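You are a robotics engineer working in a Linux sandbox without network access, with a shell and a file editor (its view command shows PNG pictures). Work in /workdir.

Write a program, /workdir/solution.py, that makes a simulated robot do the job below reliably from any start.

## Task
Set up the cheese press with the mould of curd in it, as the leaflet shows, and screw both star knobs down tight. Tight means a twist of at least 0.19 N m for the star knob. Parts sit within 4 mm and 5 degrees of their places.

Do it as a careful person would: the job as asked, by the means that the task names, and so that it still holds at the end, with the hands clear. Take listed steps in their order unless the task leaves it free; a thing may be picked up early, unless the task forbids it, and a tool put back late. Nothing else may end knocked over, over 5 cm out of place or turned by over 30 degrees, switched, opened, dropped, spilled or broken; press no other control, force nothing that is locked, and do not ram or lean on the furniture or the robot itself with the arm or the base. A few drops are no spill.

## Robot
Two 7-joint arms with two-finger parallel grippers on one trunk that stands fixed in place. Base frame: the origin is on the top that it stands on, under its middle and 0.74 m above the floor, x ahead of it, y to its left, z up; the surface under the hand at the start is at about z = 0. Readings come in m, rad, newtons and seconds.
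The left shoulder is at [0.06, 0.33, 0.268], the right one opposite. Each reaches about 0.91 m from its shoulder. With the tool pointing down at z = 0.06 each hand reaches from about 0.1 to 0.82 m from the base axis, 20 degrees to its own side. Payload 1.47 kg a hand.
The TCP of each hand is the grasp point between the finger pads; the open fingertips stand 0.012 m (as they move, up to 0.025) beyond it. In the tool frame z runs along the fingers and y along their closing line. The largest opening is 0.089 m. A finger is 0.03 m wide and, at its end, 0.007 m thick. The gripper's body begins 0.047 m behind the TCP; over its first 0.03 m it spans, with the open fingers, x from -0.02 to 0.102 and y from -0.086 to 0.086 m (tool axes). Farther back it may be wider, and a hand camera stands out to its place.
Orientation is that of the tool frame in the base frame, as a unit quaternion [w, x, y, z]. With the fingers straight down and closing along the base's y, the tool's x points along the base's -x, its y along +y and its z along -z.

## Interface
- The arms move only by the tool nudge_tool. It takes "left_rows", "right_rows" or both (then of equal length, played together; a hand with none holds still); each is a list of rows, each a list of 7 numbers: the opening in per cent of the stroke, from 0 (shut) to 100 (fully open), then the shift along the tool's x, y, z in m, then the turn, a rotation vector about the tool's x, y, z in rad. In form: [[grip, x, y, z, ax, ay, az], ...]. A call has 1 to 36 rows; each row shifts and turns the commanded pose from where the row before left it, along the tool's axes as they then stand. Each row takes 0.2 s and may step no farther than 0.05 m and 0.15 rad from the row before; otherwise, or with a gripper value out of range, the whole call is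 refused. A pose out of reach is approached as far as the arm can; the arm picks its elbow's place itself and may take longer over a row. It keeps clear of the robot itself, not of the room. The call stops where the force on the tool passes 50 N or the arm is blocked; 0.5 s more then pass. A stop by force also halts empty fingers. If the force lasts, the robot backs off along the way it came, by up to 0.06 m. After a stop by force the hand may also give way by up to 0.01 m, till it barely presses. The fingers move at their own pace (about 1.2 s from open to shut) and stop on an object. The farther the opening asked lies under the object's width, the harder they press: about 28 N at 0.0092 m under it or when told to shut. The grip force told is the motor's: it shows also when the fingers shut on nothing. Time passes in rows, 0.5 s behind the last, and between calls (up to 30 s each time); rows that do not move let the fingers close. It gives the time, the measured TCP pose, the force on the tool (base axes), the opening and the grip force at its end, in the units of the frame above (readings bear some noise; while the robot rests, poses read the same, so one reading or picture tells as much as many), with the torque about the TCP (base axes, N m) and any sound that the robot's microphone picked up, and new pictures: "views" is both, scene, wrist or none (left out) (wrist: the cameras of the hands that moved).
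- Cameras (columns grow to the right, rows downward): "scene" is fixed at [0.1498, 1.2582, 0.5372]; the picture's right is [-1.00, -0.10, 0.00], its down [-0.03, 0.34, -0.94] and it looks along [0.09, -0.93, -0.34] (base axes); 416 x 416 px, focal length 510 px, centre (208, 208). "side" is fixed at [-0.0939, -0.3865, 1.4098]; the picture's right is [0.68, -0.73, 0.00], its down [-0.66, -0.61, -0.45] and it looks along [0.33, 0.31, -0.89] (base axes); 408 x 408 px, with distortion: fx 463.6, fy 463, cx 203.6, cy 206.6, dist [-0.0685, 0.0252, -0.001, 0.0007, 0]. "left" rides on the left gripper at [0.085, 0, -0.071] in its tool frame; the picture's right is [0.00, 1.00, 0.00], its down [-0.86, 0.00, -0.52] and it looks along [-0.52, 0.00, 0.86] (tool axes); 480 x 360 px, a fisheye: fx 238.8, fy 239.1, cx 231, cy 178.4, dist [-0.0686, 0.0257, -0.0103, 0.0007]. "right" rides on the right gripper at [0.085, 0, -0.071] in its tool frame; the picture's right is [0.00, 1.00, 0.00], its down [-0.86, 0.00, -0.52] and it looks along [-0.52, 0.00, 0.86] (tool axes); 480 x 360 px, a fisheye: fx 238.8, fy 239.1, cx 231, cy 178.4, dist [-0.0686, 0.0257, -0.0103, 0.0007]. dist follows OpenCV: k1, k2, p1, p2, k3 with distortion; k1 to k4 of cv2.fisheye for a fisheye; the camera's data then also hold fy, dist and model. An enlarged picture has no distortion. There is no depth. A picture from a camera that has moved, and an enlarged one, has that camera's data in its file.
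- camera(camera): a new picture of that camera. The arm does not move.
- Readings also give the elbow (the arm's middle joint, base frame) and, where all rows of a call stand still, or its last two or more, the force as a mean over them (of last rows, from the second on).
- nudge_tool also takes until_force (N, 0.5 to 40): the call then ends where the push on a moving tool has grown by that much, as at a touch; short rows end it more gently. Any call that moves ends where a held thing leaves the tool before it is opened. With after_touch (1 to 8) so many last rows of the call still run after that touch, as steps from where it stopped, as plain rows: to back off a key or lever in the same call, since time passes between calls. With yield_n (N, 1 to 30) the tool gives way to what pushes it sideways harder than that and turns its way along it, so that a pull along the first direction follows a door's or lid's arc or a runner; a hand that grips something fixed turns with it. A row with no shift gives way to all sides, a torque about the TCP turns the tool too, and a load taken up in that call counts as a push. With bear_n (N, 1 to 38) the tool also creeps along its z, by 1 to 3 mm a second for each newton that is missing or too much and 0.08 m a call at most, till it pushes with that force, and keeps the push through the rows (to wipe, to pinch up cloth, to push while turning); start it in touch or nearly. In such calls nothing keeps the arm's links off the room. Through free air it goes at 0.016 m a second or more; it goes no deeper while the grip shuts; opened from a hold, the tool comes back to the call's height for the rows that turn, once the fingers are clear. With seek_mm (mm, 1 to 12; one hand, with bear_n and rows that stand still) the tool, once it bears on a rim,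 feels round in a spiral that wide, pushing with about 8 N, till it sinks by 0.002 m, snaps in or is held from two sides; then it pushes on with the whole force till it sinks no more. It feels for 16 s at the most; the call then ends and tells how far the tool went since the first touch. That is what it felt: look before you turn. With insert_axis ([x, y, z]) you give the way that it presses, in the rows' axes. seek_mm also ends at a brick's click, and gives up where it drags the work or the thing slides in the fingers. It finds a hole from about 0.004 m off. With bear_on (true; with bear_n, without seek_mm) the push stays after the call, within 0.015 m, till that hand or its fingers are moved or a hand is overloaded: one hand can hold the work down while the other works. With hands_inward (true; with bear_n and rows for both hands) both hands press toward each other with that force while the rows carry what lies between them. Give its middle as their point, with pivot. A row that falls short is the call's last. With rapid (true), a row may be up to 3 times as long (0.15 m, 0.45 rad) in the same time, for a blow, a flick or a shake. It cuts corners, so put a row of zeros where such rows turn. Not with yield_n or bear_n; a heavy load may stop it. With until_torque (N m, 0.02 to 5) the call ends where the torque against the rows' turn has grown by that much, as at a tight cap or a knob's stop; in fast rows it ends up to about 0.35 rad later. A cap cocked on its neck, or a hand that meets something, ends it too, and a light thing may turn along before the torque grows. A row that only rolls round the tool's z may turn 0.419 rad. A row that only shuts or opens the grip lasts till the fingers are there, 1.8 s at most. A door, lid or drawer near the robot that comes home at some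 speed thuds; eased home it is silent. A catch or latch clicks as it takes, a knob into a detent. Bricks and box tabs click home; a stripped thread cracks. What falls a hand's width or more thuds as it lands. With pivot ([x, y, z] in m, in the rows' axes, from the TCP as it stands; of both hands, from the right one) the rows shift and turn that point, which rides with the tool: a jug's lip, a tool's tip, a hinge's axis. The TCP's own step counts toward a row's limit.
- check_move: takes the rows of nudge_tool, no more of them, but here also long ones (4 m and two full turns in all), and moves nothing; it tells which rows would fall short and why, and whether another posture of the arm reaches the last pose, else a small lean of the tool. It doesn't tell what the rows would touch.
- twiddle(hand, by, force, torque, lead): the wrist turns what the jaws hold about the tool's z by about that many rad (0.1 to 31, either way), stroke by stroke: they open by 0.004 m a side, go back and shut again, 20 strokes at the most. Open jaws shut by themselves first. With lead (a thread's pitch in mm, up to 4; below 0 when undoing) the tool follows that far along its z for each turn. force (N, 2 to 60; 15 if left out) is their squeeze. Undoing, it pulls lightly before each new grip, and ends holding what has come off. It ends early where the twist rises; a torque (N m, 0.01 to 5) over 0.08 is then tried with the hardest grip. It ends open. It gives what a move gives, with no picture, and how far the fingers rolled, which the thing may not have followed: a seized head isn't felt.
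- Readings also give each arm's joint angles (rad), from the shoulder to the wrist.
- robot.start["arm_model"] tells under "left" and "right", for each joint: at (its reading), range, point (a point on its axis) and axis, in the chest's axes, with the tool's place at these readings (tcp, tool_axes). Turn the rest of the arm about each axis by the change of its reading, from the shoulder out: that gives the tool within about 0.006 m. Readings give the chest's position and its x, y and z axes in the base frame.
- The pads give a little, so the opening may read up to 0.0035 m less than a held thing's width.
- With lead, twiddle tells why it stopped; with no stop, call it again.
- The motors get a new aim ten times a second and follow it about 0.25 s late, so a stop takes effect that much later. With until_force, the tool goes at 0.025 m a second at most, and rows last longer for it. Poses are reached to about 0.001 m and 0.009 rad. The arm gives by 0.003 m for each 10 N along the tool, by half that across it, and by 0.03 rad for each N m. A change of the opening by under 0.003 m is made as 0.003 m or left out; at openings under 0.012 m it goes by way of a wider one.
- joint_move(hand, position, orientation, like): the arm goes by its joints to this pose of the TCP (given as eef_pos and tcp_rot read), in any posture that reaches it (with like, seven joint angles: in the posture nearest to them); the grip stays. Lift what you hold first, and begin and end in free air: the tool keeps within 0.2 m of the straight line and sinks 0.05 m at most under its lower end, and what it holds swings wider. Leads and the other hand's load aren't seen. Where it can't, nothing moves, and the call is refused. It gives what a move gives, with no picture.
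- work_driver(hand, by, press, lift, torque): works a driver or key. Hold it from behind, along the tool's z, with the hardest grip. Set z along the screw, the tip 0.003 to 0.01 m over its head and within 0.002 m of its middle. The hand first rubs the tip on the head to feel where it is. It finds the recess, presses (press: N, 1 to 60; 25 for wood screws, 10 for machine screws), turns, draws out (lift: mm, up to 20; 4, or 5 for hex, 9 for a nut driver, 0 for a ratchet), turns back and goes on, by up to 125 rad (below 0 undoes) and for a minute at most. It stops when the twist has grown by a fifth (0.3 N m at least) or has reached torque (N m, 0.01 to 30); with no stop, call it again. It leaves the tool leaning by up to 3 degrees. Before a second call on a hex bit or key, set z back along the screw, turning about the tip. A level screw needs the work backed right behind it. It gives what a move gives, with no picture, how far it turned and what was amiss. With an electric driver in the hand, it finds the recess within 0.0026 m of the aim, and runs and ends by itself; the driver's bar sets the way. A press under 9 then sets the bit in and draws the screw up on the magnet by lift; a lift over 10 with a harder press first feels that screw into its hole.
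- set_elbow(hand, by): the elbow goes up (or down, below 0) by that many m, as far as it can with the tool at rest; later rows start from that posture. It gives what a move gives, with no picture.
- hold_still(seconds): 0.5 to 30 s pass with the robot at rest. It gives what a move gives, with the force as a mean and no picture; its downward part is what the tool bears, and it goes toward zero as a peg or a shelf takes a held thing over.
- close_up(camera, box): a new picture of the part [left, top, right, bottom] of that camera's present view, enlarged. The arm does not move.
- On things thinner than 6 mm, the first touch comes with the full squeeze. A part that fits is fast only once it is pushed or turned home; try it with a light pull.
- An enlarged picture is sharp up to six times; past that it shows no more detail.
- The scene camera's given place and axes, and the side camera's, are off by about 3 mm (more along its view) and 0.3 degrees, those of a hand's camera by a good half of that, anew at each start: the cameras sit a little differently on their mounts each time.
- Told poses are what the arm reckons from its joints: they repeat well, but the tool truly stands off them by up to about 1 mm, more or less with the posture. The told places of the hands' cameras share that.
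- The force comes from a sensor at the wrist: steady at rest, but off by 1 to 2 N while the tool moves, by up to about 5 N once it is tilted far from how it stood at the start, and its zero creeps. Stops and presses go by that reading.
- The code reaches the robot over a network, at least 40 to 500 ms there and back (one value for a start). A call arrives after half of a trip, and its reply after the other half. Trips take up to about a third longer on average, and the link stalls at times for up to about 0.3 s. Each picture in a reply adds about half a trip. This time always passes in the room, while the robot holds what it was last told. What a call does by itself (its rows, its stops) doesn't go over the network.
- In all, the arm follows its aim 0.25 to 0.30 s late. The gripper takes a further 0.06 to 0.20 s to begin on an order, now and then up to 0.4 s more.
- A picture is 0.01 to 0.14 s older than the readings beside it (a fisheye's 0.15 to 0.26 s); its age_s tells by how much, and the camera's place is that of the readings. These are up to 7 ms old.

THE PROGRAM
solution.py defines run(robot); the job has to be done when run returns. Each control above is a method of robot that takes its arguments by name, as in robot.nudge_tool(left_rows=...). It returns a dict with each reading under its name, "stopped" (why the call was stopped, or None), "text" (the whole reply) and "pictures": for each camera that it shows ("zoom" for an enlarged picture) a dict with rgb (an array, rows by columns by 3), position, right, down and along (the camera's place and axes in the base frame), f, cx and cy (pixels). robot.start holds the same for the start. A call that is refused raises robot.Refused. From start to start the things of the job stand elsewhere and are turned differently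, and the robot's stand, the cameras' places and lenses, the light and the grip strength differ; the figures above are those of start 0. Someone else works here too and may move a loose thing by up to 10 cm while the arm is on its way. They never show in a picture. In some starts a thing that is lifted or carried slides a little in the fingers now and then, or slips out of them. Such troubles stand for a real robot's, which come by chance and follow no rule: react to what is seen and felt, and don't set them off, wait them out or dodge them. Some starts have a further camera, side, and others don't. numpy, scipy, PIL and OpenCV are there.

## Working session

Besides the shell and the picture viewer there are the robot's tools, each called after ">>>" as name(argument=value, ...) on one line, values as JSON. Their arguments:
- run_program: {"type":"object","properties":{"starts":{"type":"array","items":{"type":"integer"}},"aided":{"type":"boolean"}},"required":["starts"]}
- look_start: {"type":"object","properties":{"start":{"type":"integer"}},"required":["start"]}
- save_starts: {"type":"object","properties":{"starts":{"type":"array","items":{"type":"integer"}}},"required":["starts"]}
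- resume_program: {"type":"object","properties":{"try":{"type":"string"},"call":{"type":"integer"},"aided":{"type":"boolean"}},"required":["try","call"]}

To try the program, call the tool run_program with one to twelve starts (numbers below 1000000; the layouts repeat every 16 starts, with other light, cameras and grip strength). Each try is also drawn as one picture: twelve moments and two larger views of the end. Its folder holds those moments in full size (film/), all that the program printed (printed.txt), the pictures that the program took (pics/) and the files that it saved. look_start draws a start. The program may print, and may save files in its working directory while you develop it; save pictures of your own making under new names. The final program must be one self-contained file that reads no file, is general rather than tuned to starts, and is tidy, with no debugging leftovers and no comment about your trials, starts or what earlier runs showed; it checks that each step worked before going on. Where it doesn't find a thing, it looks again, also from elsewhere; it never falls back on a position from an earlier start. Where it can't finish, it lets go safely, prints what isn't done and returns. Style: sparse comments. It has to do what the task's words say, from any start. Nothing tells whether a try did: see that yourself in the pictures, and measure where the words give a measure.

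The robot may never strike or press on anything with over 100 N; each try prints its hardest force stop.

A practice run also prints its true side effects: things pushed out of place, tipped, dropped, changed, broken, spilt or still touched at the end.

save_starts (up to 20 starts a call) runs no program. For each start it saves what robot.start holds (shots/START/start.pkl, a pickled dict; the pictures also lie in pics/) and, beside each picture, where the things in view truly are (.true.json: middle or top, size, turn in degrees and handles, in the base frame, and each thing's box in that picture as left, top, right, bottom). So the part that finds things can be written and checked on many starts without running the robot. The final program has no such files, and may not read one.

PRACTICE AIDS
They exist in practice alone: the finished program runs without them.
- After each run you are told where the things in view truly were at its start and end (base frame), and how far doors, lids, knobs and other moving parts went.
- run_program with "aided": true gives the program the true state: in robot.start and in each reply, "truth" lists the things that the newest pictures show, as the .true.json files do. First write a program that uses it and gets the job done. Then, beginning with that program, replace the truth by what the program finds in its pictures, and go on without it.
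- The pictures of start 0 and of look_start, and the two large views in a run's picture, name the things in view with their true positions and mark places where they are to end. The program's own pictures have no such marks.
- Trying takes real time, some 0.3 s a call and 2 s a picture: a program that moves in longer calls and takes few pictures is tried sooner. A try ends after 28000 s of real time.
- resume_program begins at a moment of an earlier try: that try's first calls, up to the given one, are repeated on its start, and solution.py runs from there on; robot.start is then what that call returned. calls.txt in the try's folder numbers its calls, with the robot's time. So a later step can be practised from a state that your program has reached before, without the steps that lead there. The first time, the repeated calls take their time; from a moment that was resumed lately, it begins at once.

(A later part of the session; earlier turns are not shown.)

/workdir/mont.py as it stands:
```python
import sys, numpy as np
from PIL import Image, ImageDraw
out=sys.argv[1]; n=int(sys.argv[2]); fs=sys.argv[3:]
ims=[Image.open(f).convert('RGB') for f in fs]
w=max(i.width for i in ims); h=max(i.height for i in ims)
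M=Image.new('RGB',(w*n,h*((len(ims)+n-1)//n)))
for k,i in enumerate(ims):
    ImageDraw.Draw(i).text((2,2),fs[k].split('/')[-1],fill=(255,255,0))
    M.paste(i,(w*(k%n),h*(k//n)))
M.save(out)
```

```bash
cd /workdir && sed -n 133,265p runs/043_start133/log.txt; ls runs/043_start133 | head -50; cat dev/z_debug.py
```

```text
[201 369s] fingers 0.058 err [0.3 0.4 0.1] rot [-3.  3. -0.] F [ 0.2 -0.2  0.2] w 0.0583 gf 0.0
[203 372s] match 71 pusher block 0.84 [356.53  42.52  98.    66.32   0.  ] d [-0.06  0.58  0.  ]
[203 372s] === FITTED pusher block [356.59  41.95  98.    66.32   0.  ] rel base [-0. -0. 98.]
[206 378s] unwind right [ 0.641 -0.223  0.218  1.719  0.047  1.642 -0.044]
[212 394s] match 72 press bar 1.00 [207.58  38.75   0.    88.93   0.  ] d [0.15 0.82 0.  ]
[215 400s] settle err [ 0.1 -0.1  0.1] rot [-2.  0.  1.] F [ 0.3  0.2 -0.2] w 0.0537 gf 0.2
[216 402s] feel False foot [207.2    5.6   27.1  -90.97   0.16] err [ 0.2 -0.2 -0.2] rot [-3.  0.  2.] F [ 0.1 -0.1 -0.2] w 0.0537 gf 0.0
[217 404s] fingers 0.024 err [ 0.3 -0.2 -0.2] rot [-3.  0.  2.] F [ 0.1 -0.1  1.1] w 0.0359 gf 27.9
[218 406s] TOOK left press bar lean 0 held [-33.2251   0.      27.0061] q [-0.442 -0.297  1.663  2.627  0.571  0.564 -0.862]
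[219 406s] route left press bar to [427.87 -98.93 277.01  96.45   0.  ] (41, [58, 74, 77, 77, 77, 77, 97, 197, 277])
[222 416s] match 73 post 0.99 [365.79 -45.98   0.    96.45   0.  ] d [-0.69 -0.49  0.  ]
[223 418s] elbow [-1.33  -0.866  1.604  1.452  0.866  1.62   2.032] [-1.625 -0.41   2.313  1.504  0.304  1.36   2.347] err [ 0.1  0.2 -0. ] rot [ 0. -3. -2.] F [ 0.1  0.  -1.3] w 0.0359 gf 27.8
[224 418s] route left press bar to [408.09  75.95 277.01  96.45   0.  ] (10, [277, 277, 277, 277, 277, 277, 277, 277, 277, 277])
[226 422s] match 74 post 0.97 [347.81 129.27   0.    96.45   0.  ] d [ 1.11 -0.13  0.  ]
[227 422s] match 75 press bar 0.92 [412.31  42.36 249.39 -83.47   0.14] d [-0.61 -0.05  0.21]
[227 422s] match 76 press bar 0.92 [412.31  42.38 249.4  -83.47   0.17] d [-0.6  -0.05  0.2 ]
[227 422s] match 77 press bar 0.92 [412.32  42.29 249.28 -83.47   0.1 ] d [-0.69 -0.05 -4.68]
[227 422s] match 78 press bar 0.54 [413.32  42.08 244.19 -84.16   3.19] d [-1.01  0.92 -4.59]
[227 422s] match 79 press bar 0.46 [412.56  40.96 240.7  -83.53   5.34] d [-2.03  0.04 -6.1 ]
[227 422s] match 80 press bar 0.34 [413.06  38.85 235.56 -83.68   8.48] d [-4.19  0.3  -5.96]
[227 422s] match 81 press bar 0.27 [413.31  37.47 230.85 -83.48   9.92] d [-5.59  0.4  -6.25]
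[227 422s] held True [-33.8374  -0.0542  27.2116] axis [-0.0026 -0.     -1.    ] err [ 0.4  0.  -0.3] rot [ 3.  0. -2.] F [ 0.2  0.  -1.8] w 0.0359 gf 28.0
[229 426s] settle err [ 0.   0.1 -0.1] rot [-1.  1. -2.] F [-0.1  0.  -1.4] w 0.0359 gf 27.8
[230 429s] feel False foot [356.66  42.1  213.93 -84.32   0.13] err [ 0.   0.5 -0.1] rot [-2.  1. -3.] F [ 0.3 -0.3 -1.3] w 0.0359 gf 27.4
[231 437s] feel True foot [357.35  42.26 185.64 -84.16   0.25] err [ 0.6  0.5 -0.2] rot [ 4.  2. -0.] F [0.2 0.  0.2] w 0.0359 gf 27.4
[232 437s] match 82 press bar 0.58 [357.52  42.65 184.7  -83.53   1.01] d [0.41 0.24 0.99]
[232 437s] match 83 press bar 0.78 [357.39  42.73 183.49 -84.09   4.99] d [0.5  0.12 2.2 ]
[232 437s] match 84 press bar 0.78 [357.41  42.66 183.32 -84.1    4.88] d [ 0.43  0.13 -2.63]
[232 437s] match 85 press bar 0.47 [358.5   43.32 178.03 -84.36   3.76] d [ 0.98  1.28 -2.35]
[232 437s] match 86 press bar 0.35 [357.9   40.84 172.13 -84.11   3.15] d [-1.42  0.44 -1.44]
[232 437s] match 87 press bar 0.37 [357.91  40.   169.3  -84.03   4.72] d [-2.26  0.36 -3.61]
[232 437s] match 88 press bar 0.37 [357.82  38.83 165.81 -83.96   6.59] d [-3.42  0.15 -5.12]
[232 437s] held True [-33.3345   0.0695  29.4131] axis [-0.087   0.0001 -0.9962] err [ 0.6  0.5 -0.2] rot [ 4.  2. -0.] F [0.2 0.  0.2] w 0.0359 gf 27.4
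[234 441s] SHORT left [352.9   77.4  214.    95.68   4.3 ] for [353.05  76.03 219.63  95.58   4.99] [-1.585, 0.442, 2.344, 2.395, -0.309, 1.026, 2.627]
[236 445s] feel True foot [356.4   41.99 190.63 -83.8    0.53] err [0.1 1.5 0.1] rot [-9. -2.  6.] F [-2.1 10.1 -5.4] w 0.0359 gf 28.4
[237 445s] match 89 press bar 0.34 [355.21  41.84 190.7  -84.9    0.79] d [ 0.   -1.21 -0.02]
[237 445s] match 90 press bar 0.77 [356.35  42.63 184.2  -83.74   5.3 ] d [ 1.31 -0.    6.38]
[237 445s] match 91 press bar 0.78 [356.33  42.81 184.22 -83.74   5.29] d [0.99 0.01 1.37]
[237 445s] match 92 press bar 0.51 [357.19  44.26 180.14 -83.14   7.7 ] d [2.25 1.01 0.32]
[237 445s] match 93 press bar 0.35 [356.54  42.18 177.12 -83.76   0.12] d [ 0.06  0.16 -1.46]
[237 445s] match 94 press bar 0.29 [356.78  41.07 173.43 -83.73   2.15] d [-1.19  0.28 -2.65]
[237 445s] match 95 press bar 0.30 [356.82  39.63 169.29 -83.63   4.8 ] d [-2.7   0.18 -3.37]
[237 445s] held True [-32.0286   0.0682  35.7952] axis [-0.189   0.0003 -0.982 ] err [0.1 1.5 0.1] rot [-9. -2.  6.] F [-2.1 10.1 -5.4] w 0.0359 gf 28.4
[240 451s] feel True foot [357.69  40.29 197.75 -83.66   0.81] err [-0.6 -0.3  2.6] rot [-14.  -2.   8.] F [-4.6  6.  -3. ] w 0.0359 gf 28.2
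[241 451s] match 96 press bar 0.82 [357.64  40.97 196.89 -83.78   0.53] d [ 0.89 -0.    0.75]
[241 451s] match 97 press bar 0.83 [357.65  40.89 196.82 -83.78   0.56] d [ 0.83 -0.    0.83]
[241 451s] match 98 press bar 0.83 [357.64  40.94 196.79 -83.78   0.56] d [-0.14  0.01 -4.05]
[241 451s] match 99 press bar 0.47 [356.88  40.39 193.49 -83.27   2.62] d [-0.95 -0.8  -5.62]
[241 451s] match 100 press bar 0.30 [357.82  38.38 187.58 -83.7    6.9 ] d [-2.81 -0.08 -4.29]
[241 451s] match 101 press bar 0.33 [358.2   36.31 184.44 -83.75   8.98] d [-5.24  0.09 -5.69]
[241 451s] match 102 press bar 0.22 [358.06  35.01 179.52 -83.75   9.4 ] d [-6.52 -0.18 -5.5 ]
[241 451s] held True [-31.1362   0.0647  36.5436] axis [-0.1954 -0.     -0.9807] err [-0.6 -0.3  2.6] rot [-14.  -2.   8.] F [-4.6  6.  -3. ] w 0.0359 gf 28.2
[244 459s] feel True foot [357.96  40.3  192.82 -84.05   0.98] err [ 1.7 -0.7  0. ] rot [-14.  -9.   2.] F [-0.2  5.3 -2.9] w 0.0359 gf 27.7
[245 459s] match 103 press bar 0.77 [357.93  41.08 192.35 -84.04   0.51] d [ 0.88 -0.02  0.31]
[245 459s] match 104 press bar 0.77 [357.91  41.21 192.4  -84.03   0.54] d [ 0.99 -0.02  0.23]
[245 459s] match 105 press bar 0.77 [357.91  41.28 192.37 -84.03   0.54] d [ 0.02  0.03 -4.64]
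[245 459s] match 106 press bar 0.50 [359.4   42.86 186.23 -83.11   3.63] d [ 1.65  1.66 -3.81]
[245 459s] match 107 press bar 0.30 [358.48  37.29 184.75 -83.91   9.36] d [-4.42  0.21 -6.12]
[245 459s] match 108 press bar 0.27 [358.05  36.4  177.02 -84.31   7.49] d [-4.67 -0.33 -3.28]
[245 459s] match 109 press bar 0.28 [358.71  33.97 175.72 -83.94  11.22] d [-7.87  0.12 -6.37]
[245 459s] held True [-30.2516   0.0494  36.8525] axis [-0.2126 -0.0003 -0.9771] err [ 1.7 -0.7  0. ] rot [-14.  -9.   2.] F [-0.2  5.3 -2.9] w 0.0359 gf 27.7
[248 467s] feel True foot [357.14  40.36 192.53 -83.94   1.04] err [ 1.  -1.7  0. ] rot [-15. -10.   4.] F [ 0.1  5.1 -2.7] w 0.0359 gf 27.4
[249 467s] match 110 press bar 0.76 [357.08  40.58 192.24 -83.99   0.46] d [ 0.37 -0.04  0.3 ]
[249 467s] match 111 press bar 0.76 [357.04  40.77 192.32 -83.96   0.48] d [ 0.54 -0.05  0.17]
[249 467s] match 112 press bar 0.77 [357.03  40.9  192.32 -83.97   0.5 ] d [-0.49 -0.02 -4.72]
[249 467s] match 113 press bar 0.32 [357.58  38.05 187.13 -83.73   8.33] d [-3.26  0.23 -3.87]
[249 467s] match 114 press bar 0.35 [357.64  37.19 185.84 -83.78   9.11] d [-4.95  0.23 -7.28]
[249 467s] match 115 press bar 0.25 [357.87  36.1  178.27 -83.7    9.48] d [-5.43  0.33 -4.52]
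[249 467s] match 116 press bar 0.16 [357.63  35.5  173.85 -83.85   9.41] d [-6.13  0.04 -4.96]
[249 467s] held True [-29.883    0.0101  37.1528] axis [-0.231  -0.0006 -0.9729] err [ 1.  -1.7  0. ] rot [-15. -10.   4.] F [ 0.1  5.1 -2.7] w 0.0359 gf 27.4
[252 473s] feel True foot [355.85  40.72 190.57 -83.81   0.49] err [0.1 0.7 0. ] rot [-8. -3.  6.] F [0.  3.8 0.9] w 0.0359 gf 27.9
[253 473s] match 117 press bar 0.82 [355.77  41.   190.43 -83.83   0.16] d [ 0.35 -0.02  0.09]
[253 473s] match 118 press bar 0.82 [355.76  41.09 190.5  -83.82   0.21] d [ 0.42 -0.03  0.01]
[253 473s] match 119 press bar 0.81 [355.75  41.18 190.49 -83.83   0.22] d [-0.69 -0.02 -4.86]
[253 473s] match 120 press bar 0.36 [355.92  40.15 184.91 -83.87   3.6 ] d [-1.56  0.04 -4.05]
[253 473s] match 121 press bar 0.32 [356.08  38.75 179.8  -83.86   5.22] d [-2.9   0.05 -3.6 ]
[253 473s] match 122 press bar 0.23 [356.04  37.37 175.96 -84.05   7.3 ] d [-4.51 -0.12 -4.4 ]
[253 473s] match 123 press bar 0.14 [356.26  35.5  171.85 -84.04   9.46] d [-6.55 -0.1  -4.82]
[253 473s] held True [-29.5366  -0.0133  37.2403] axis [-0.2416 -0.0004 -0.9704] err [0.1 0.7 0. ] rot [-8. -3.  6.] F [0.  3.8 0.9] w 0.0359 gf 27.9
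[256 481s] feel True foot [357.82  41.54 185.38 -84.03   0.58] err [-0.5 -0.7  0.2] rot [-10.  -1.   2.] F [ 0.  -0.5 -2.5] w 0.0359 gf 28.0
[257 481s] match 124 press bar 0.44 [357.91  42.09 183.94 -84.84   0.87] d [0.89 0.1  1.26]
[257 481s] match 125 press bar 0.82 [357.81  43.02 183.63 -83.93   5.04] d [1.87 0.09 1.33]
[257 481s] match 126 press bar 0.51 [358.53  44.51 181.1  -83.34   6.84] d [ 2.62  0.96 -1.41]
[257 481s] match 127 press bar 0.27 [357.98  42.2  174.43 -83.99   0.29] d [0.87 0.17 0.76]
[257 481s] match 128 press bar 0.25 [358.08  41.51 171.85 -83.9    1.04] d [-0.42  0.21 -1.4 ]
[257 481s] match 129 press bar 0.18 [357.9   40.07 166.6  -84.03   3.83] d [-1.73 -0.11 -0.8 ]
[257 481s] match 130 press bar 0.18 [357.98  38.9  164.7  -84.11   4.75] d [-3.64 -0.15 -3.51]
[257 481s] held True [-27.6651   0.0798  38.573 ] axis [-0.3356 -0.     -0.942 ] err [-0.5 -0.7  0.2] rot [-10.  -1.   2.] F [ 0.  -0.5 -2.5] w 0.0359 gf 28.0
[257 481s] TROUBLE the press bar does not go into its place
Mishap: the press bar does not go into its place
[260 487s] route left press bar to [361.88 357.03  67.05 136.02  19.61] (22, [281, 264, 246, 212, 172, 132, 97, 80, 76, 74, 72])
[263 494s] match 131 press bar 0.97 [390.46 326.81  37.6  -43.86   0.45] d [0.01 0.01 0.03]
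[263 494s] match 132 press bar 0.97 [390.46 326.81  37.6  -43.86   0.45] d [0.01 0.01 0.03]
[263 494s] match 133 press bar 0.97 [390.37 326.89  37.62 -43.86   0.44] d [-1.59 -0.02 -4.73]
[263 494s] match 134 press bar 0.46 [390.56 327.21  33.15 -44.06   3.34] d [-1.69  0.33 -5.26]
[263 494s] match 135 press bar 0.42 [391.97 325.44  29.22 -43.84   5.8 ] d [-4.16  0.03 -5.49]
[263 494s] match 136 press bar 0.27 [393.03 324.32  24.45 -43.82   8.72] d [-5.68 -0.03 -5.19]
[263 494s] match 137 press bar 0.19 [393.91 323.44  20.26 -43.81   9.47] d [-7.13 -0.06 -5.52]
[263 494s] held True [-27.6578   0.0897  38.6053] axis [-0.3357 -0.0002 -0.942 ] err [ 0.4 -2.1 -1.8] rot [-6.  2. -2.] F [-0.6 -0.1 -1.3] w 0.0359 gf 28.6
[267 501s] settle err [ 0.2  0.  -0.2] rot [-1.  0. -1.] F [-0.6 -0.2 -1.5] w 0.0359 gf 27.8
[268 504s] feel True foot [390.49 329.98   0.57 -43.82   0.13] err [0.4 0.1 0.2] rot [-2.  0. -1.] F [-1.1  0.   0.5] w 0.0359 gf 28.3
[269 505s] fingers 0.044 err [ 0.4 -0.   0.2] rot [-2.  0. -1.] F [-0.6  0.  -0.2] w 0.0443 gf 0.1
[270 508s] SET DOWN [347.5  370.8   84.7  136.01  19.68] [-2.452  1.019  1.799  2.927 -1.066  0.759  2.728]
[274 520s] unwind left [ 0.026 -0.482 -0.017  1.943 -0.007  1.677  0.01 ]
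[278 524s] match 138 press bar 1.00 [391.25 329.57   0.   -43.67   0.  ] d [ 1.25 -0.43  0.  ]
[283 532s] settle err [-0.1  0.   0.1] rot [ 4. -0. -0.] F [ 0.1  0.4 -0.5] w 0.0543 gf 0.0
[284 534s] feel False foot [414.7  307.2   27.5  -43.69   0.11] err [-0.4  0.4  0.2] rot [-2.  1. -0.] F [ 0.4  0.1 -0.7] w 0.0543 gf 0.0
[285 536s] fingers 0.024 err [-0.5  0.4  0.4] rot [-3. -1. -0.] F [ 0.2  0.1 -0.6] w 0.0359 gf 28.0
[286 538s] TOOK left press bar lean 0 held [-32.4114  -0.      27.6157] q [ 0.187  0.003 -0.122  2.66   0.007  0.478 -0.705]
[287 538s] route left press bar to [304.39   7.46 277.62 -83.55   0.  ] (31, [59, 72, 72, 72, 83, 126, 149, 197, 255, 265, 277])
[289 546s] match 139 post 0.94 [366.95 -44.93   0.    96.45   0.  ] d [1.17 1.06 0.  ]
[290 546s] route left press bar to [286.41 182.7  277.62 -83.55   0.  ] (11, [277, 277, 277, 277, 277, 277, 277, 277, 277, 277, 277])
[292 550s] match 140 post 0.88 [347.42 130.22   0.    96.45   0.  ] d [-0.39  0.95  0.  ]
[293 550s] match 141 press bar 0.91 [283.13 215.73 249.46 -83.4    0.06] d [-0.58  0.1   0.19]
[293 550s] match 142 press bar 0.91 [283.13 215.71 249.47 -83.41   0.1 ] d [-0.56  0.11  0.18]
[293 550s] match 143 press bar 0.91 [283.12 215.81 249.33 -83.4    0.01] d [-0.68  0.11 -4.67]
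[293 550s] match 144 press bar 0.50 [283.49 216.62 243.05 -83.11   4.32] d [-1.44 -0.35 -3.4 ]
[293 550s] match 145 press bar 0.52 [283.   217.26 240.44 -83.36   5.73] d [-2.13  0.06 -5.79]
[293 550s] match 146 press bar 0.44 [282.69 219.48 236.41 -83.45   7.8 ] d [-4.38  0.13 -6.75]
[293 550s] match 147 press bar 0.25 [283.26 219.72 229.04 -83.95   7.47] d [-4.55 -0.47 -4.38]
[293 550s] held True [-32.9959   0.1021  27.8084] axis [-0.0032  0.0011 -1.    ] err [ 0.4  0.1 -0.3] rot [0. 0. 1.] F [ 0.4 -0.1 -1.6] w 0.0359 gf 27.9
[296 557s] settle err [-0.1  0.   0.1] rot [ 2. -1.  1.] F [ 0.2  0.  -1.9] w 0.0359 gf 27.9
[297 560s] feel False foot [357.39  42.68 214.22 -83.56   0.28] err [ 0.2 -0.1  0.1] rot [ 4. -2.  1.] F [ 0.3  0.  -1.6] w 0.0359 gf 27.5
[299 575s] feel False foot [356.91  43.12 149.89 -83.4    0.29] err [-0.   0.4  0.8] rot [2. 4. 4.] F [0.2 0.3 1.4] w 0.0359 gf 27.4
[300 577s] fingers 0.044 err [-0.   0.3 -1.2] rot [-1.  4.  4.] F [ 0.4  0.2 -0.6] w 0.0443 gf 0.0
[302 580s] match 148 press bar 0.81 [357.21  42.4  150.   -83.43   0.  ] d [ 0.03 -0.25  0.  ]
[302 580s] === FITTED press bar [357.19  42.64 150.   -83.64   0.  ] rel base [  0.6248  -0.6737 150.    ]
[306 585s] match 149 press spring 1.00 [ 83.05 177.45   0.     0.     0.  ] d [0.64 1.24 0.  ]
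[307 587s] settle err [-0.1  0.2 -0.2] rot [-1.  1.  1.] F [ 0.4  0.3 -0.8] w 0.0405 gf 0.0
[308 590s] feel False foot [ 84.1  172.4   30.7  -74.93  19.9 ] err [-0.4  0.2  0.1] rot [-2.  2.  2.] F [ 0.6  0.5 -0.7] w 0.0405 gf 0.1
[309 592s] fingers 0.01 err [-0.5  0.3  0.2] rot [-2.  2.  2.] F [ 0.3  0.6 -0.7] w 0.0219 gf 27.9
[310 595s] TOOK left press spring lean -20 held [ 5.7589 -0.     30.6699] q [ 0.869 -0.464  0.613  2.985  0.36   0.937 -0.194]
[311 595s] route left press spring to [182.74  85.79  70.83 -57.45  19.9 ] (9, [61, 75, 75, 75, 75, 75, 75, 75, 70])
breeds.pkl
calls.txt
film
film.png
log.txt
matches.pkl
ov_001.jpg
ov_002.jpg
ov_003.jpg
ov_004.jpg
ov_005.jpg
ov_006.jpg
ov_007.jpg
ov_008.jpg
ov_009.jpg
ov_010.jpg
ov_011.jpg
ov_012.jpg
ov_013.jpg
ov_014.jpg
ov_015.jpg
ov_016.jpg
ov_017.jpg
ov_018.jpg
ov_019.jpg
ov_020.jpg
ov_021.jpg
ov_022.jpg
ov_023.jpg
ov_024.jpg
ov_025.jpg
ov_026.jpg
ov_027.jpg
ov_028.jpg
ov_029.jpg
ov_030.jpg
ov_031.jpg
ov_032.jpg
ov_033.jpg
ov_034.jpg
ov_035.jpg
ov_036.jpg
ov_037.jpg
ov_038.jpg
ov_039.jpg
ov_040.jpg
ov_041.jpg
ov_042.jpg
ov_043.jpg
ov_044.jpg


# ================= DEV ONLY
import pickle, time, traceback, functools
np.set_printoptions(precision=4, suppress=True, linewidth=200)
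_n = [0]; _T = [0.0]; _calls = [0]; _quiet = [0]
def log(*a): print(f"[{_calls[0]} {_T[0]:.0f}s]", *a)
def _p(f): return np.r_[f[:3, 3] * 1000, np.degrees(part_yaw(f)), np.degrees(tilt(f))].round(2)
_match = match
def match(view, kind, guess, spans, tool=None):
    f, s = _match(view, kind, guess, spans, tool)
    if view.picture.get("model") != "fisheye" and not (tool is not None and spans[0] > 0.002 and s < 0.5):
        _n[0] += 1
        img = np.ascontiguousarray(view.picture["rgb"]).copy()
        o = kind.outline(carry(np.linalg.inv(f), view.eye))
        for u in view.pixels(carry(f, o[:, :3])):
            if np.abs(u).max() < 2000: cv2.circle(img, (int(u[0] * 16), int(u[1] * 16)), 12, (0, 255, 0), -1, cv2.LINE_AA, 4)
        cv2.putText(img, f"{_n[0]} c{_calls[0]} {kind.name} {s:.2f}", (4, 20), 0, 0.6, (255, 255, 0), 2)
        cv2.imwrite(f"ov_{_n[0]:03d}.jpg", img[..., ::-1])
        _M.append(dict(n=_n[0], call=_calls[0], kind=kind.name, guess=guess, spans=spans, tool=tool, told=view.told, frame=view.frame, found=f, share=s))
        log("match", _n[0], kind.name, f"{s:.2f}", _p(f), "d", ((f - guess)[:3, 3] * 1000 @ (np.eye(3) if tool is None else tool[:3, :3])).round(2))
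    return f, s
_M = []
class _Spy:
    def __init__(s, r): s._r = r; s.start = r.start; s.Refused = r.Refused
    def __getattr__(s, k):
        def f(**a):
            _calls[0] += 1
            try: r = getattr(s._r, k)(**a)
            except s.Refused as e: log("REFUSED", k, str(e)[:150]); raise
            _T[0] = r.get("t", _T[0])
            if r.get("stopped"): "by as much as was asked" in r["stopped"] or log("STOP", k, r["stopped"])
            if k == "check_move" and "every row" not in r["text"]: log("check:", r["text"][:260])
            if k in ("twiddle",) or "sound" in r.get("text", "") or "heard" in r.get("text", ""): log("TEXT", r["text"][:700].replace("\n", " | "))
            return r
        return f
def _trace(cls, name, after):
    g = getattr(cls, name)
    @functools.wraps(g)
    def f(self, *a, **k):
        r = g(self, *a, **k); after(self, r, *a, **k); return r
    setattr(cls, name, f)
def _err(h): return f"err {((h.tcp - h.aim)[:3, 3] * 1000).round(1)} rot {(rotvec(h.tcp[:3, :3] @ h.aim[:3, :3].T) * 1000).round(0)} F {np.array(h.read('wrist_force'))} w {h.read('grip_width')} gf {h.read('grasp_force')}"
_trace(Hand, "play", lambda h, r, *a, **k: r == SHORT and log("SHORT", h.name, _p(h.tcp), "for", _p(a[0][-1]), h.read("joint angles")))
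_trace(Hand, "settle", lambda h, r, g: log("settle", _err(h)))
_trace(Hand, "feel", lambda h, r, *a: log("feel", r, "foot", _p(h.tcp @ h.held) if h.load else _p(h.tcp), _err(h)))
_trace(Hand, "fingers", lambda h, r, o: log("fingers", round(o, 4), _err(h)))
_g = Hand.lift_elbow
def _le(h):
    a, c = np.array(h.read("joint angles")), _calls[0]; _g(h)
    if c != _calls[0]: log("elbow", a, np.array(h.read("joint angles")), _err(h))
Hand.lift_elbow = _le
_trace(Hand, "unwind", lambda h, r, g: log("unwind", h.name, np.array(h.read("joint angles"))))
_trace(Job, "scan", lambda j, r, h, *a: log("scan", h.name, _p(h.tcp), "missing", [k.name for k in j.missing()]))
_trace(Job, "calibrate", lambda j, r, h: log("mount", h.name, h.mount[:3, 3] * 1000, rotvec(h.mount[:3, :3]) * 1000))
_trace(Job, "take", lambda j, r, h, p, w: log("TOOK", h.name, p.kind.name, "lean", round(np.degrees(np.arctan2(h.held[0, 2], -h.held[2, 2]))), "held", h.held[:3, 3] * 1000, "q", np.array(h.read("joint angles"))))
_trace(Job, "inspect", lambda j, r, h: log("held", r, h.held[:3, 3] * 1000, "axis", h.held[:3, 2], _err(h)))
_trace(Job, "fit", lambda j, r, h, s: log("=== FITTED", s.kind.name, _p(s.part.pose), "rel base", (np.linalg.inv(j.base.pose) @ s.part.pose)[:3, 3] * 1000))
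_trace(Job, "tighten", lambda j, r, h, z: log("TIGHT", r, h.read("torque"), z))
_trace(Job, "hunt", lambda j, r, s: log("HUNTED", s.kind.name, _p(j.room.parts[-1].pose), "axis", j.room.parts[-1].pose[:3, 2], "seated", s.done))
_trace(Job, "shove", lambda j, r, p: log("SHOVED", p.kind.name, _p(p.pose), j.last_seen))
_trace(Job, "set_down", lambda j, r, h, t: log("SET DOWN", _p(h.tcp), np.array(h.read("joint angles"))))
_trace(Hand, "route", lambda h, r, g: log("route", h.name, h.load and h.load.name, "to", _p(g), r and (len(r), [int(p[2, 3] * 1000) for p in r[::max(1, len(r) // 8)]])) if h.load or not r else None)
def _draw(view, kind, f, text, colour=(0, 255, 0)):
    img = np.ascontiguousarray(view.picture["rgb"]).copy()
    for g in f:
        e, s = kind.contours(carry(np.linalg.inv(g), view.eye[None]), 1)
        for u in view.pixels(carry(g, e[0][s[0], :3])):
            if np.abs(u).max() < 2000: cv2.circle(img, (int(u[0] * 16), int(u[1] * 16)), 10, colour, -1, cv2.LINE_AA, 4)
    cv2.putText(img, text, (4, 20), 0, 0.55, (255, 255, 0), 2)
    return img[..., ::-1]
_breed = breed
_B = []
def breed(views, kind, *a, **k):
    t = time.time(); f, m = _breed(views, kind, *a, **k); _n[0] += 1
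    sh = [round(float(agreement(v, kind, f[:1], 0, 1)[1][0]), 2) for v in views]
    cv2.imwrite(f"ov_{_n[0]:03d}.jpg", np.hstack([cv2.resize(_draw(v, kind, f[:1], f"{_n[0]} c{_calls[0]} {m[0]:.2f} {sh}"), None, fx=360 / v.rgb.shape[0], fy=360 / v.rgb.shape[0]) for v in views]))
    log("breed", _n[0], kind.name, len(views), m[:4].round(2), sh, _p(f[0]), "axis", f[0][:3, 2].round(2), f"{time.time() - t:.1f}s")
    _B.append(dict(n=_n[0], kind=kind.name, views=[(v.picture, v.told, v.frame) for v in views], found=f[0]))
    return f, m
_STATE = None
def _state(j):
    P = j.room.parts
    return dict(call=_calls[0], bare=np.packbits(j.room.bare), parts=[(p.kind.name, p.pose, p.placed) for p in P], seats=[P.index(s.part) if s.part in P else None for s in j.seats], last_seen=j.last_seen,
              posts=[P.index(p) for p in [j.base, *j.posts]], hands=[dict(mount=h.mount, camera=h.camera, base=h.base, aim=h.aim, opening=h.opening, held=h.held, load=h.load and h.load.name) for h in j.hands])
def _save(j): j.base and pickle.dump(_state(j), open(f"state_{_calls[0]}.pkl", "wb"))
def _restore(j, st):
    K = {k.name: k for k in [*STOCK, POST]}; _calls[0] = st["call"] + 3
    j.room.bare = np.unpackbits(st["bare"])[:j.room.bare.size].reshape(j.room.bare.shape) > 0
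    P = j.room.parts = [Part(K[n], p, pl) for n, p, pl in st["parts"]]
    for s, i in zip(j.seats, st["seats"]): s.part = None if i is None else P[i]; s.done = i is not None
    j.base, *j.posts = [P[i] for i in st["posts"]]; j.last_seen = st["last_seen"]
    for h, d in zip(j.hands, st["hands"]): h.__dict__.update(d); h.overview = h.view(h.lens); h.load = d["load"] and K[d["load"]]
    j.room.note(j.hands[0].view(j.hands[0].lens)); j.survey = j.look_round = lambda: None
for _name in ("complete", "survey", "fetch", "recover", "hunt"): _trace(Job, _name, lambda j, r, *a: _save(j))
_init = Trouble.__init__
def _ti(self, *a): log("TROUBLE", *a); _init(self, *a)
Trouble.__init__ = _ti
def run(robot):
    spy = _Spy(robot)
    if any(n not in robot.start.get("pictures", {}) or "arm_model" not in robot.start for n in SIDE):
        spy.start = dict(robot.hold_still(seconds=0.5)); spy.start["pictures"] = {n: robot.camera(camera=n)["pictures"][n] for n in SIDE}
    job = Job(spy)
    if _STATE: _restore(job, _STATE)
    import sys, io
    out, sys.stdout = sys.stdout, open("log.txt", "w", buffering=1)
    try: job.run()
    except Exception: traceback.print_exc(file=sys.stdout)
    log("end"); sys.stdout = out
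    for l in open("log.txt"):
        if l.startswith("Mishap") or "### " in l or "Error" in l or "HUNTED" in l or l.startswith(("Not done", "The ")): print(l.strip()[:130])
    pickle.dump(_M, open("matches.pkl", "wb")); pickle.dump(_B, open("breeds.pkl", "wb"))
    r = job.room
    if r.to_wall is not None:
        img = np.dstack([(r.to_leaflet < 0) * 255, r.bare * 160, (r.to_wall < 0) * 255]).astype(np.uint8)
        cv2.imwrite("room.png", img.transpose(1, 0, 2)[::-1, ::-1])
```

```bash
cd /workdir && cd runs/043_start133 && python ../../mont.py /tmp/m.png 3 ov_075.jpg ov_083.jpg ov_090.jpg ov_096.jpg ov_117.jpg ov_125.jpg; cd ../..; grep -n "TOOK\|SET DOWN\|FITTED\|TROUBLE\|SHORT\|check:" runs/043_start136/log.txt | cut -c1-170 | head -90
```

```text
40:[87 110s] TOOK left whey dish lean 0 held [-0.3618 59.5    35.7165] q [ 0.    -0.094  0.389  2.731  0.075  0.499 -0.099]
54:[97 136s] === FITTED whey dish [444.5  -84.3   30.   -28.04   0.  ] rel base [-0.  0. 30.]
67:[128 181s] TOOK right curd mould lean 0 held [-0.2436 47.3    78.4   ] q [-0.016  0.023  0.124  2.435  0.005  0.684  0.103]
81:[138 203s] === FITTED curd mould [444.4  -84.07  34.   -28.15   0.  ] rel base [ 0. -0. 34.]
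86:[150 227s] TOOK left follower disc lean -20 held [14.4683 -0.     43.0461] q [ 0.291 -0.438 -0.26   2.955 -0.101  0.962  0.148]
99:[160 242s] SET DOWN [351.4  299.9  102.3   -1.14  19.92] [ 0.365 -0.115 -0.276  2.525 -0.009  1.072  0.082]
104:[170 255s] TOOK left follower disc lean 0 held [ 0.4109 -0.     42.3009] q [ 0.302 -0.339 -0.232  2.937 -0.141  0.539  0.183]
118:[181 281s] === FITTED follower disc [444.5  -84.3   84.   -73.08   0.  ] rel base [-0.1968  0.1524 84.    ]
123:[192 306s] TOOK right pusher block lean 0 held [ 0.1019 -0.     35.1961] q [ 0.504 -0.375 -0.36   2.983 -0.271  0.527  0.14 ]
137:[202 329s] === FITTED pusher block [444.4  -84.07  98.    16.79   0.  ] rel base [ 0. -0. 98.]
142:[210 340s] TOOK right press bar lean 0 held [-32.6652  -0.      27.4925] q [ 1.     0.023  0.002  2.635 -0.003  0.485 -0.597]
160:[225 375s] === FITTED press bar [444.25 -84.43 150.   151.64   0.  ] rel base [ -0.0419   0.3831 150.    ]
166:[239 403s] TOOK left press spring lean 0 held [ 0.2546  0.     29.0004] q [-0.003  0.126  0.194  2.496 -0.042  0.522 -2.131]
179:[248 420s] SET DOWN [ 301.1   120.3    89.3  -164.83    0.46] [ 0.293 -0.276  0.445  2.749  0.204  0.656 -2.314]
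185:[262 448s] TOOK right press spring lean 0 held [-0.494   0.     28.7998] q [ 0.302  0.576  0.824  2.049 -0.607  0.773  0.445]
381:[353 586s] === FITTED press spring [ 518.59 -128.71  168.     31.84    0.  ] rel base [-86.4787   4.3546 168.    ]
387:[370 617s] TOOK left press spring lean -10 held [ 1.0277 -0.     28.7679] q [ 0.401 -0.522  0.775  2.997  0.517  0.791 -0.389]
400:[378 629s] SET DOWN [217.1   77.9   88.1  -59.8    9.62] [ 0.209 -0.302  0.834  2.677  0.281  0.86  -0.246]
405:[387 642s] TOOK left press spring lean 0 held [ 0.3562 -0.     29.5015] q [ 0.099 -0.394  1.066  2.869  0.663  0.572  0.295]
421:[399 668s] === FITTED press spring [367.25 -42.99 168.   -28.25   0.  ] rel base [ 87.4108   0.1717 168.    ]
427:[413 692s] TOOK right thrust washer lean 0 held [ 0.0372 -0.     26.7004] q [-1.058 -0.187  0.696  2.833  0.265  0.469 -0.086]
443:[427 717s] === FITTED thrust washer [ 521.62 -127.89  204.    151.76    0.  ] rel base [-88.758    2.2053 204.    ]
449:[439 738s] TOOK right thrust washer lean -20 held [10.8895 -0.     28.1722] q [ 1.025 -0.485  0.37   3.039  0.223  0.927 -0.15 ]
462:[448 752s] SET DOWN [188.7  -72.4   86.9   61.88  20.06] [ 0.785 -0.089  0.319  2.553  0.037  1.025 -0.009]
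467:[460 767s] TOOK right thrust washer lean 0 held [-0.1984  0.     26.4003] q [ 0.869 -0.283  0.286  2.953  0.176  0.468 -0.356]
483:[472 787s] === FITTED thrust washer [367.5  -43.07 204.   -88.13   0.  ] rel base [ 87.1506   0.1231 204.    ]
488:[483 804s] TOOK right star knob lean 0 held [ 0.1249  0.     32.6996] q [ 0.78   0.093  0.553  2.545 -0.094  0.522 -0.005]
503:[495 832s] === FITTED star knob [ 521.55 -127.79  220.9  -179.95    0.  ] rel base [-88.6485   2.1479 220.9004]
518:[546 939s] TOOK right star knob lean 0 held [-0.246  -0.     31.6989] q [ 0.585 -0.545  0.447  3.096  0.419  0.585  0.061]
533:[557 965s] === FITTED star knob [ 367.67  -42.72  220.7  -100.35    0.  ] rel base [ 87.1578  -0.2602 220.7   ]
```

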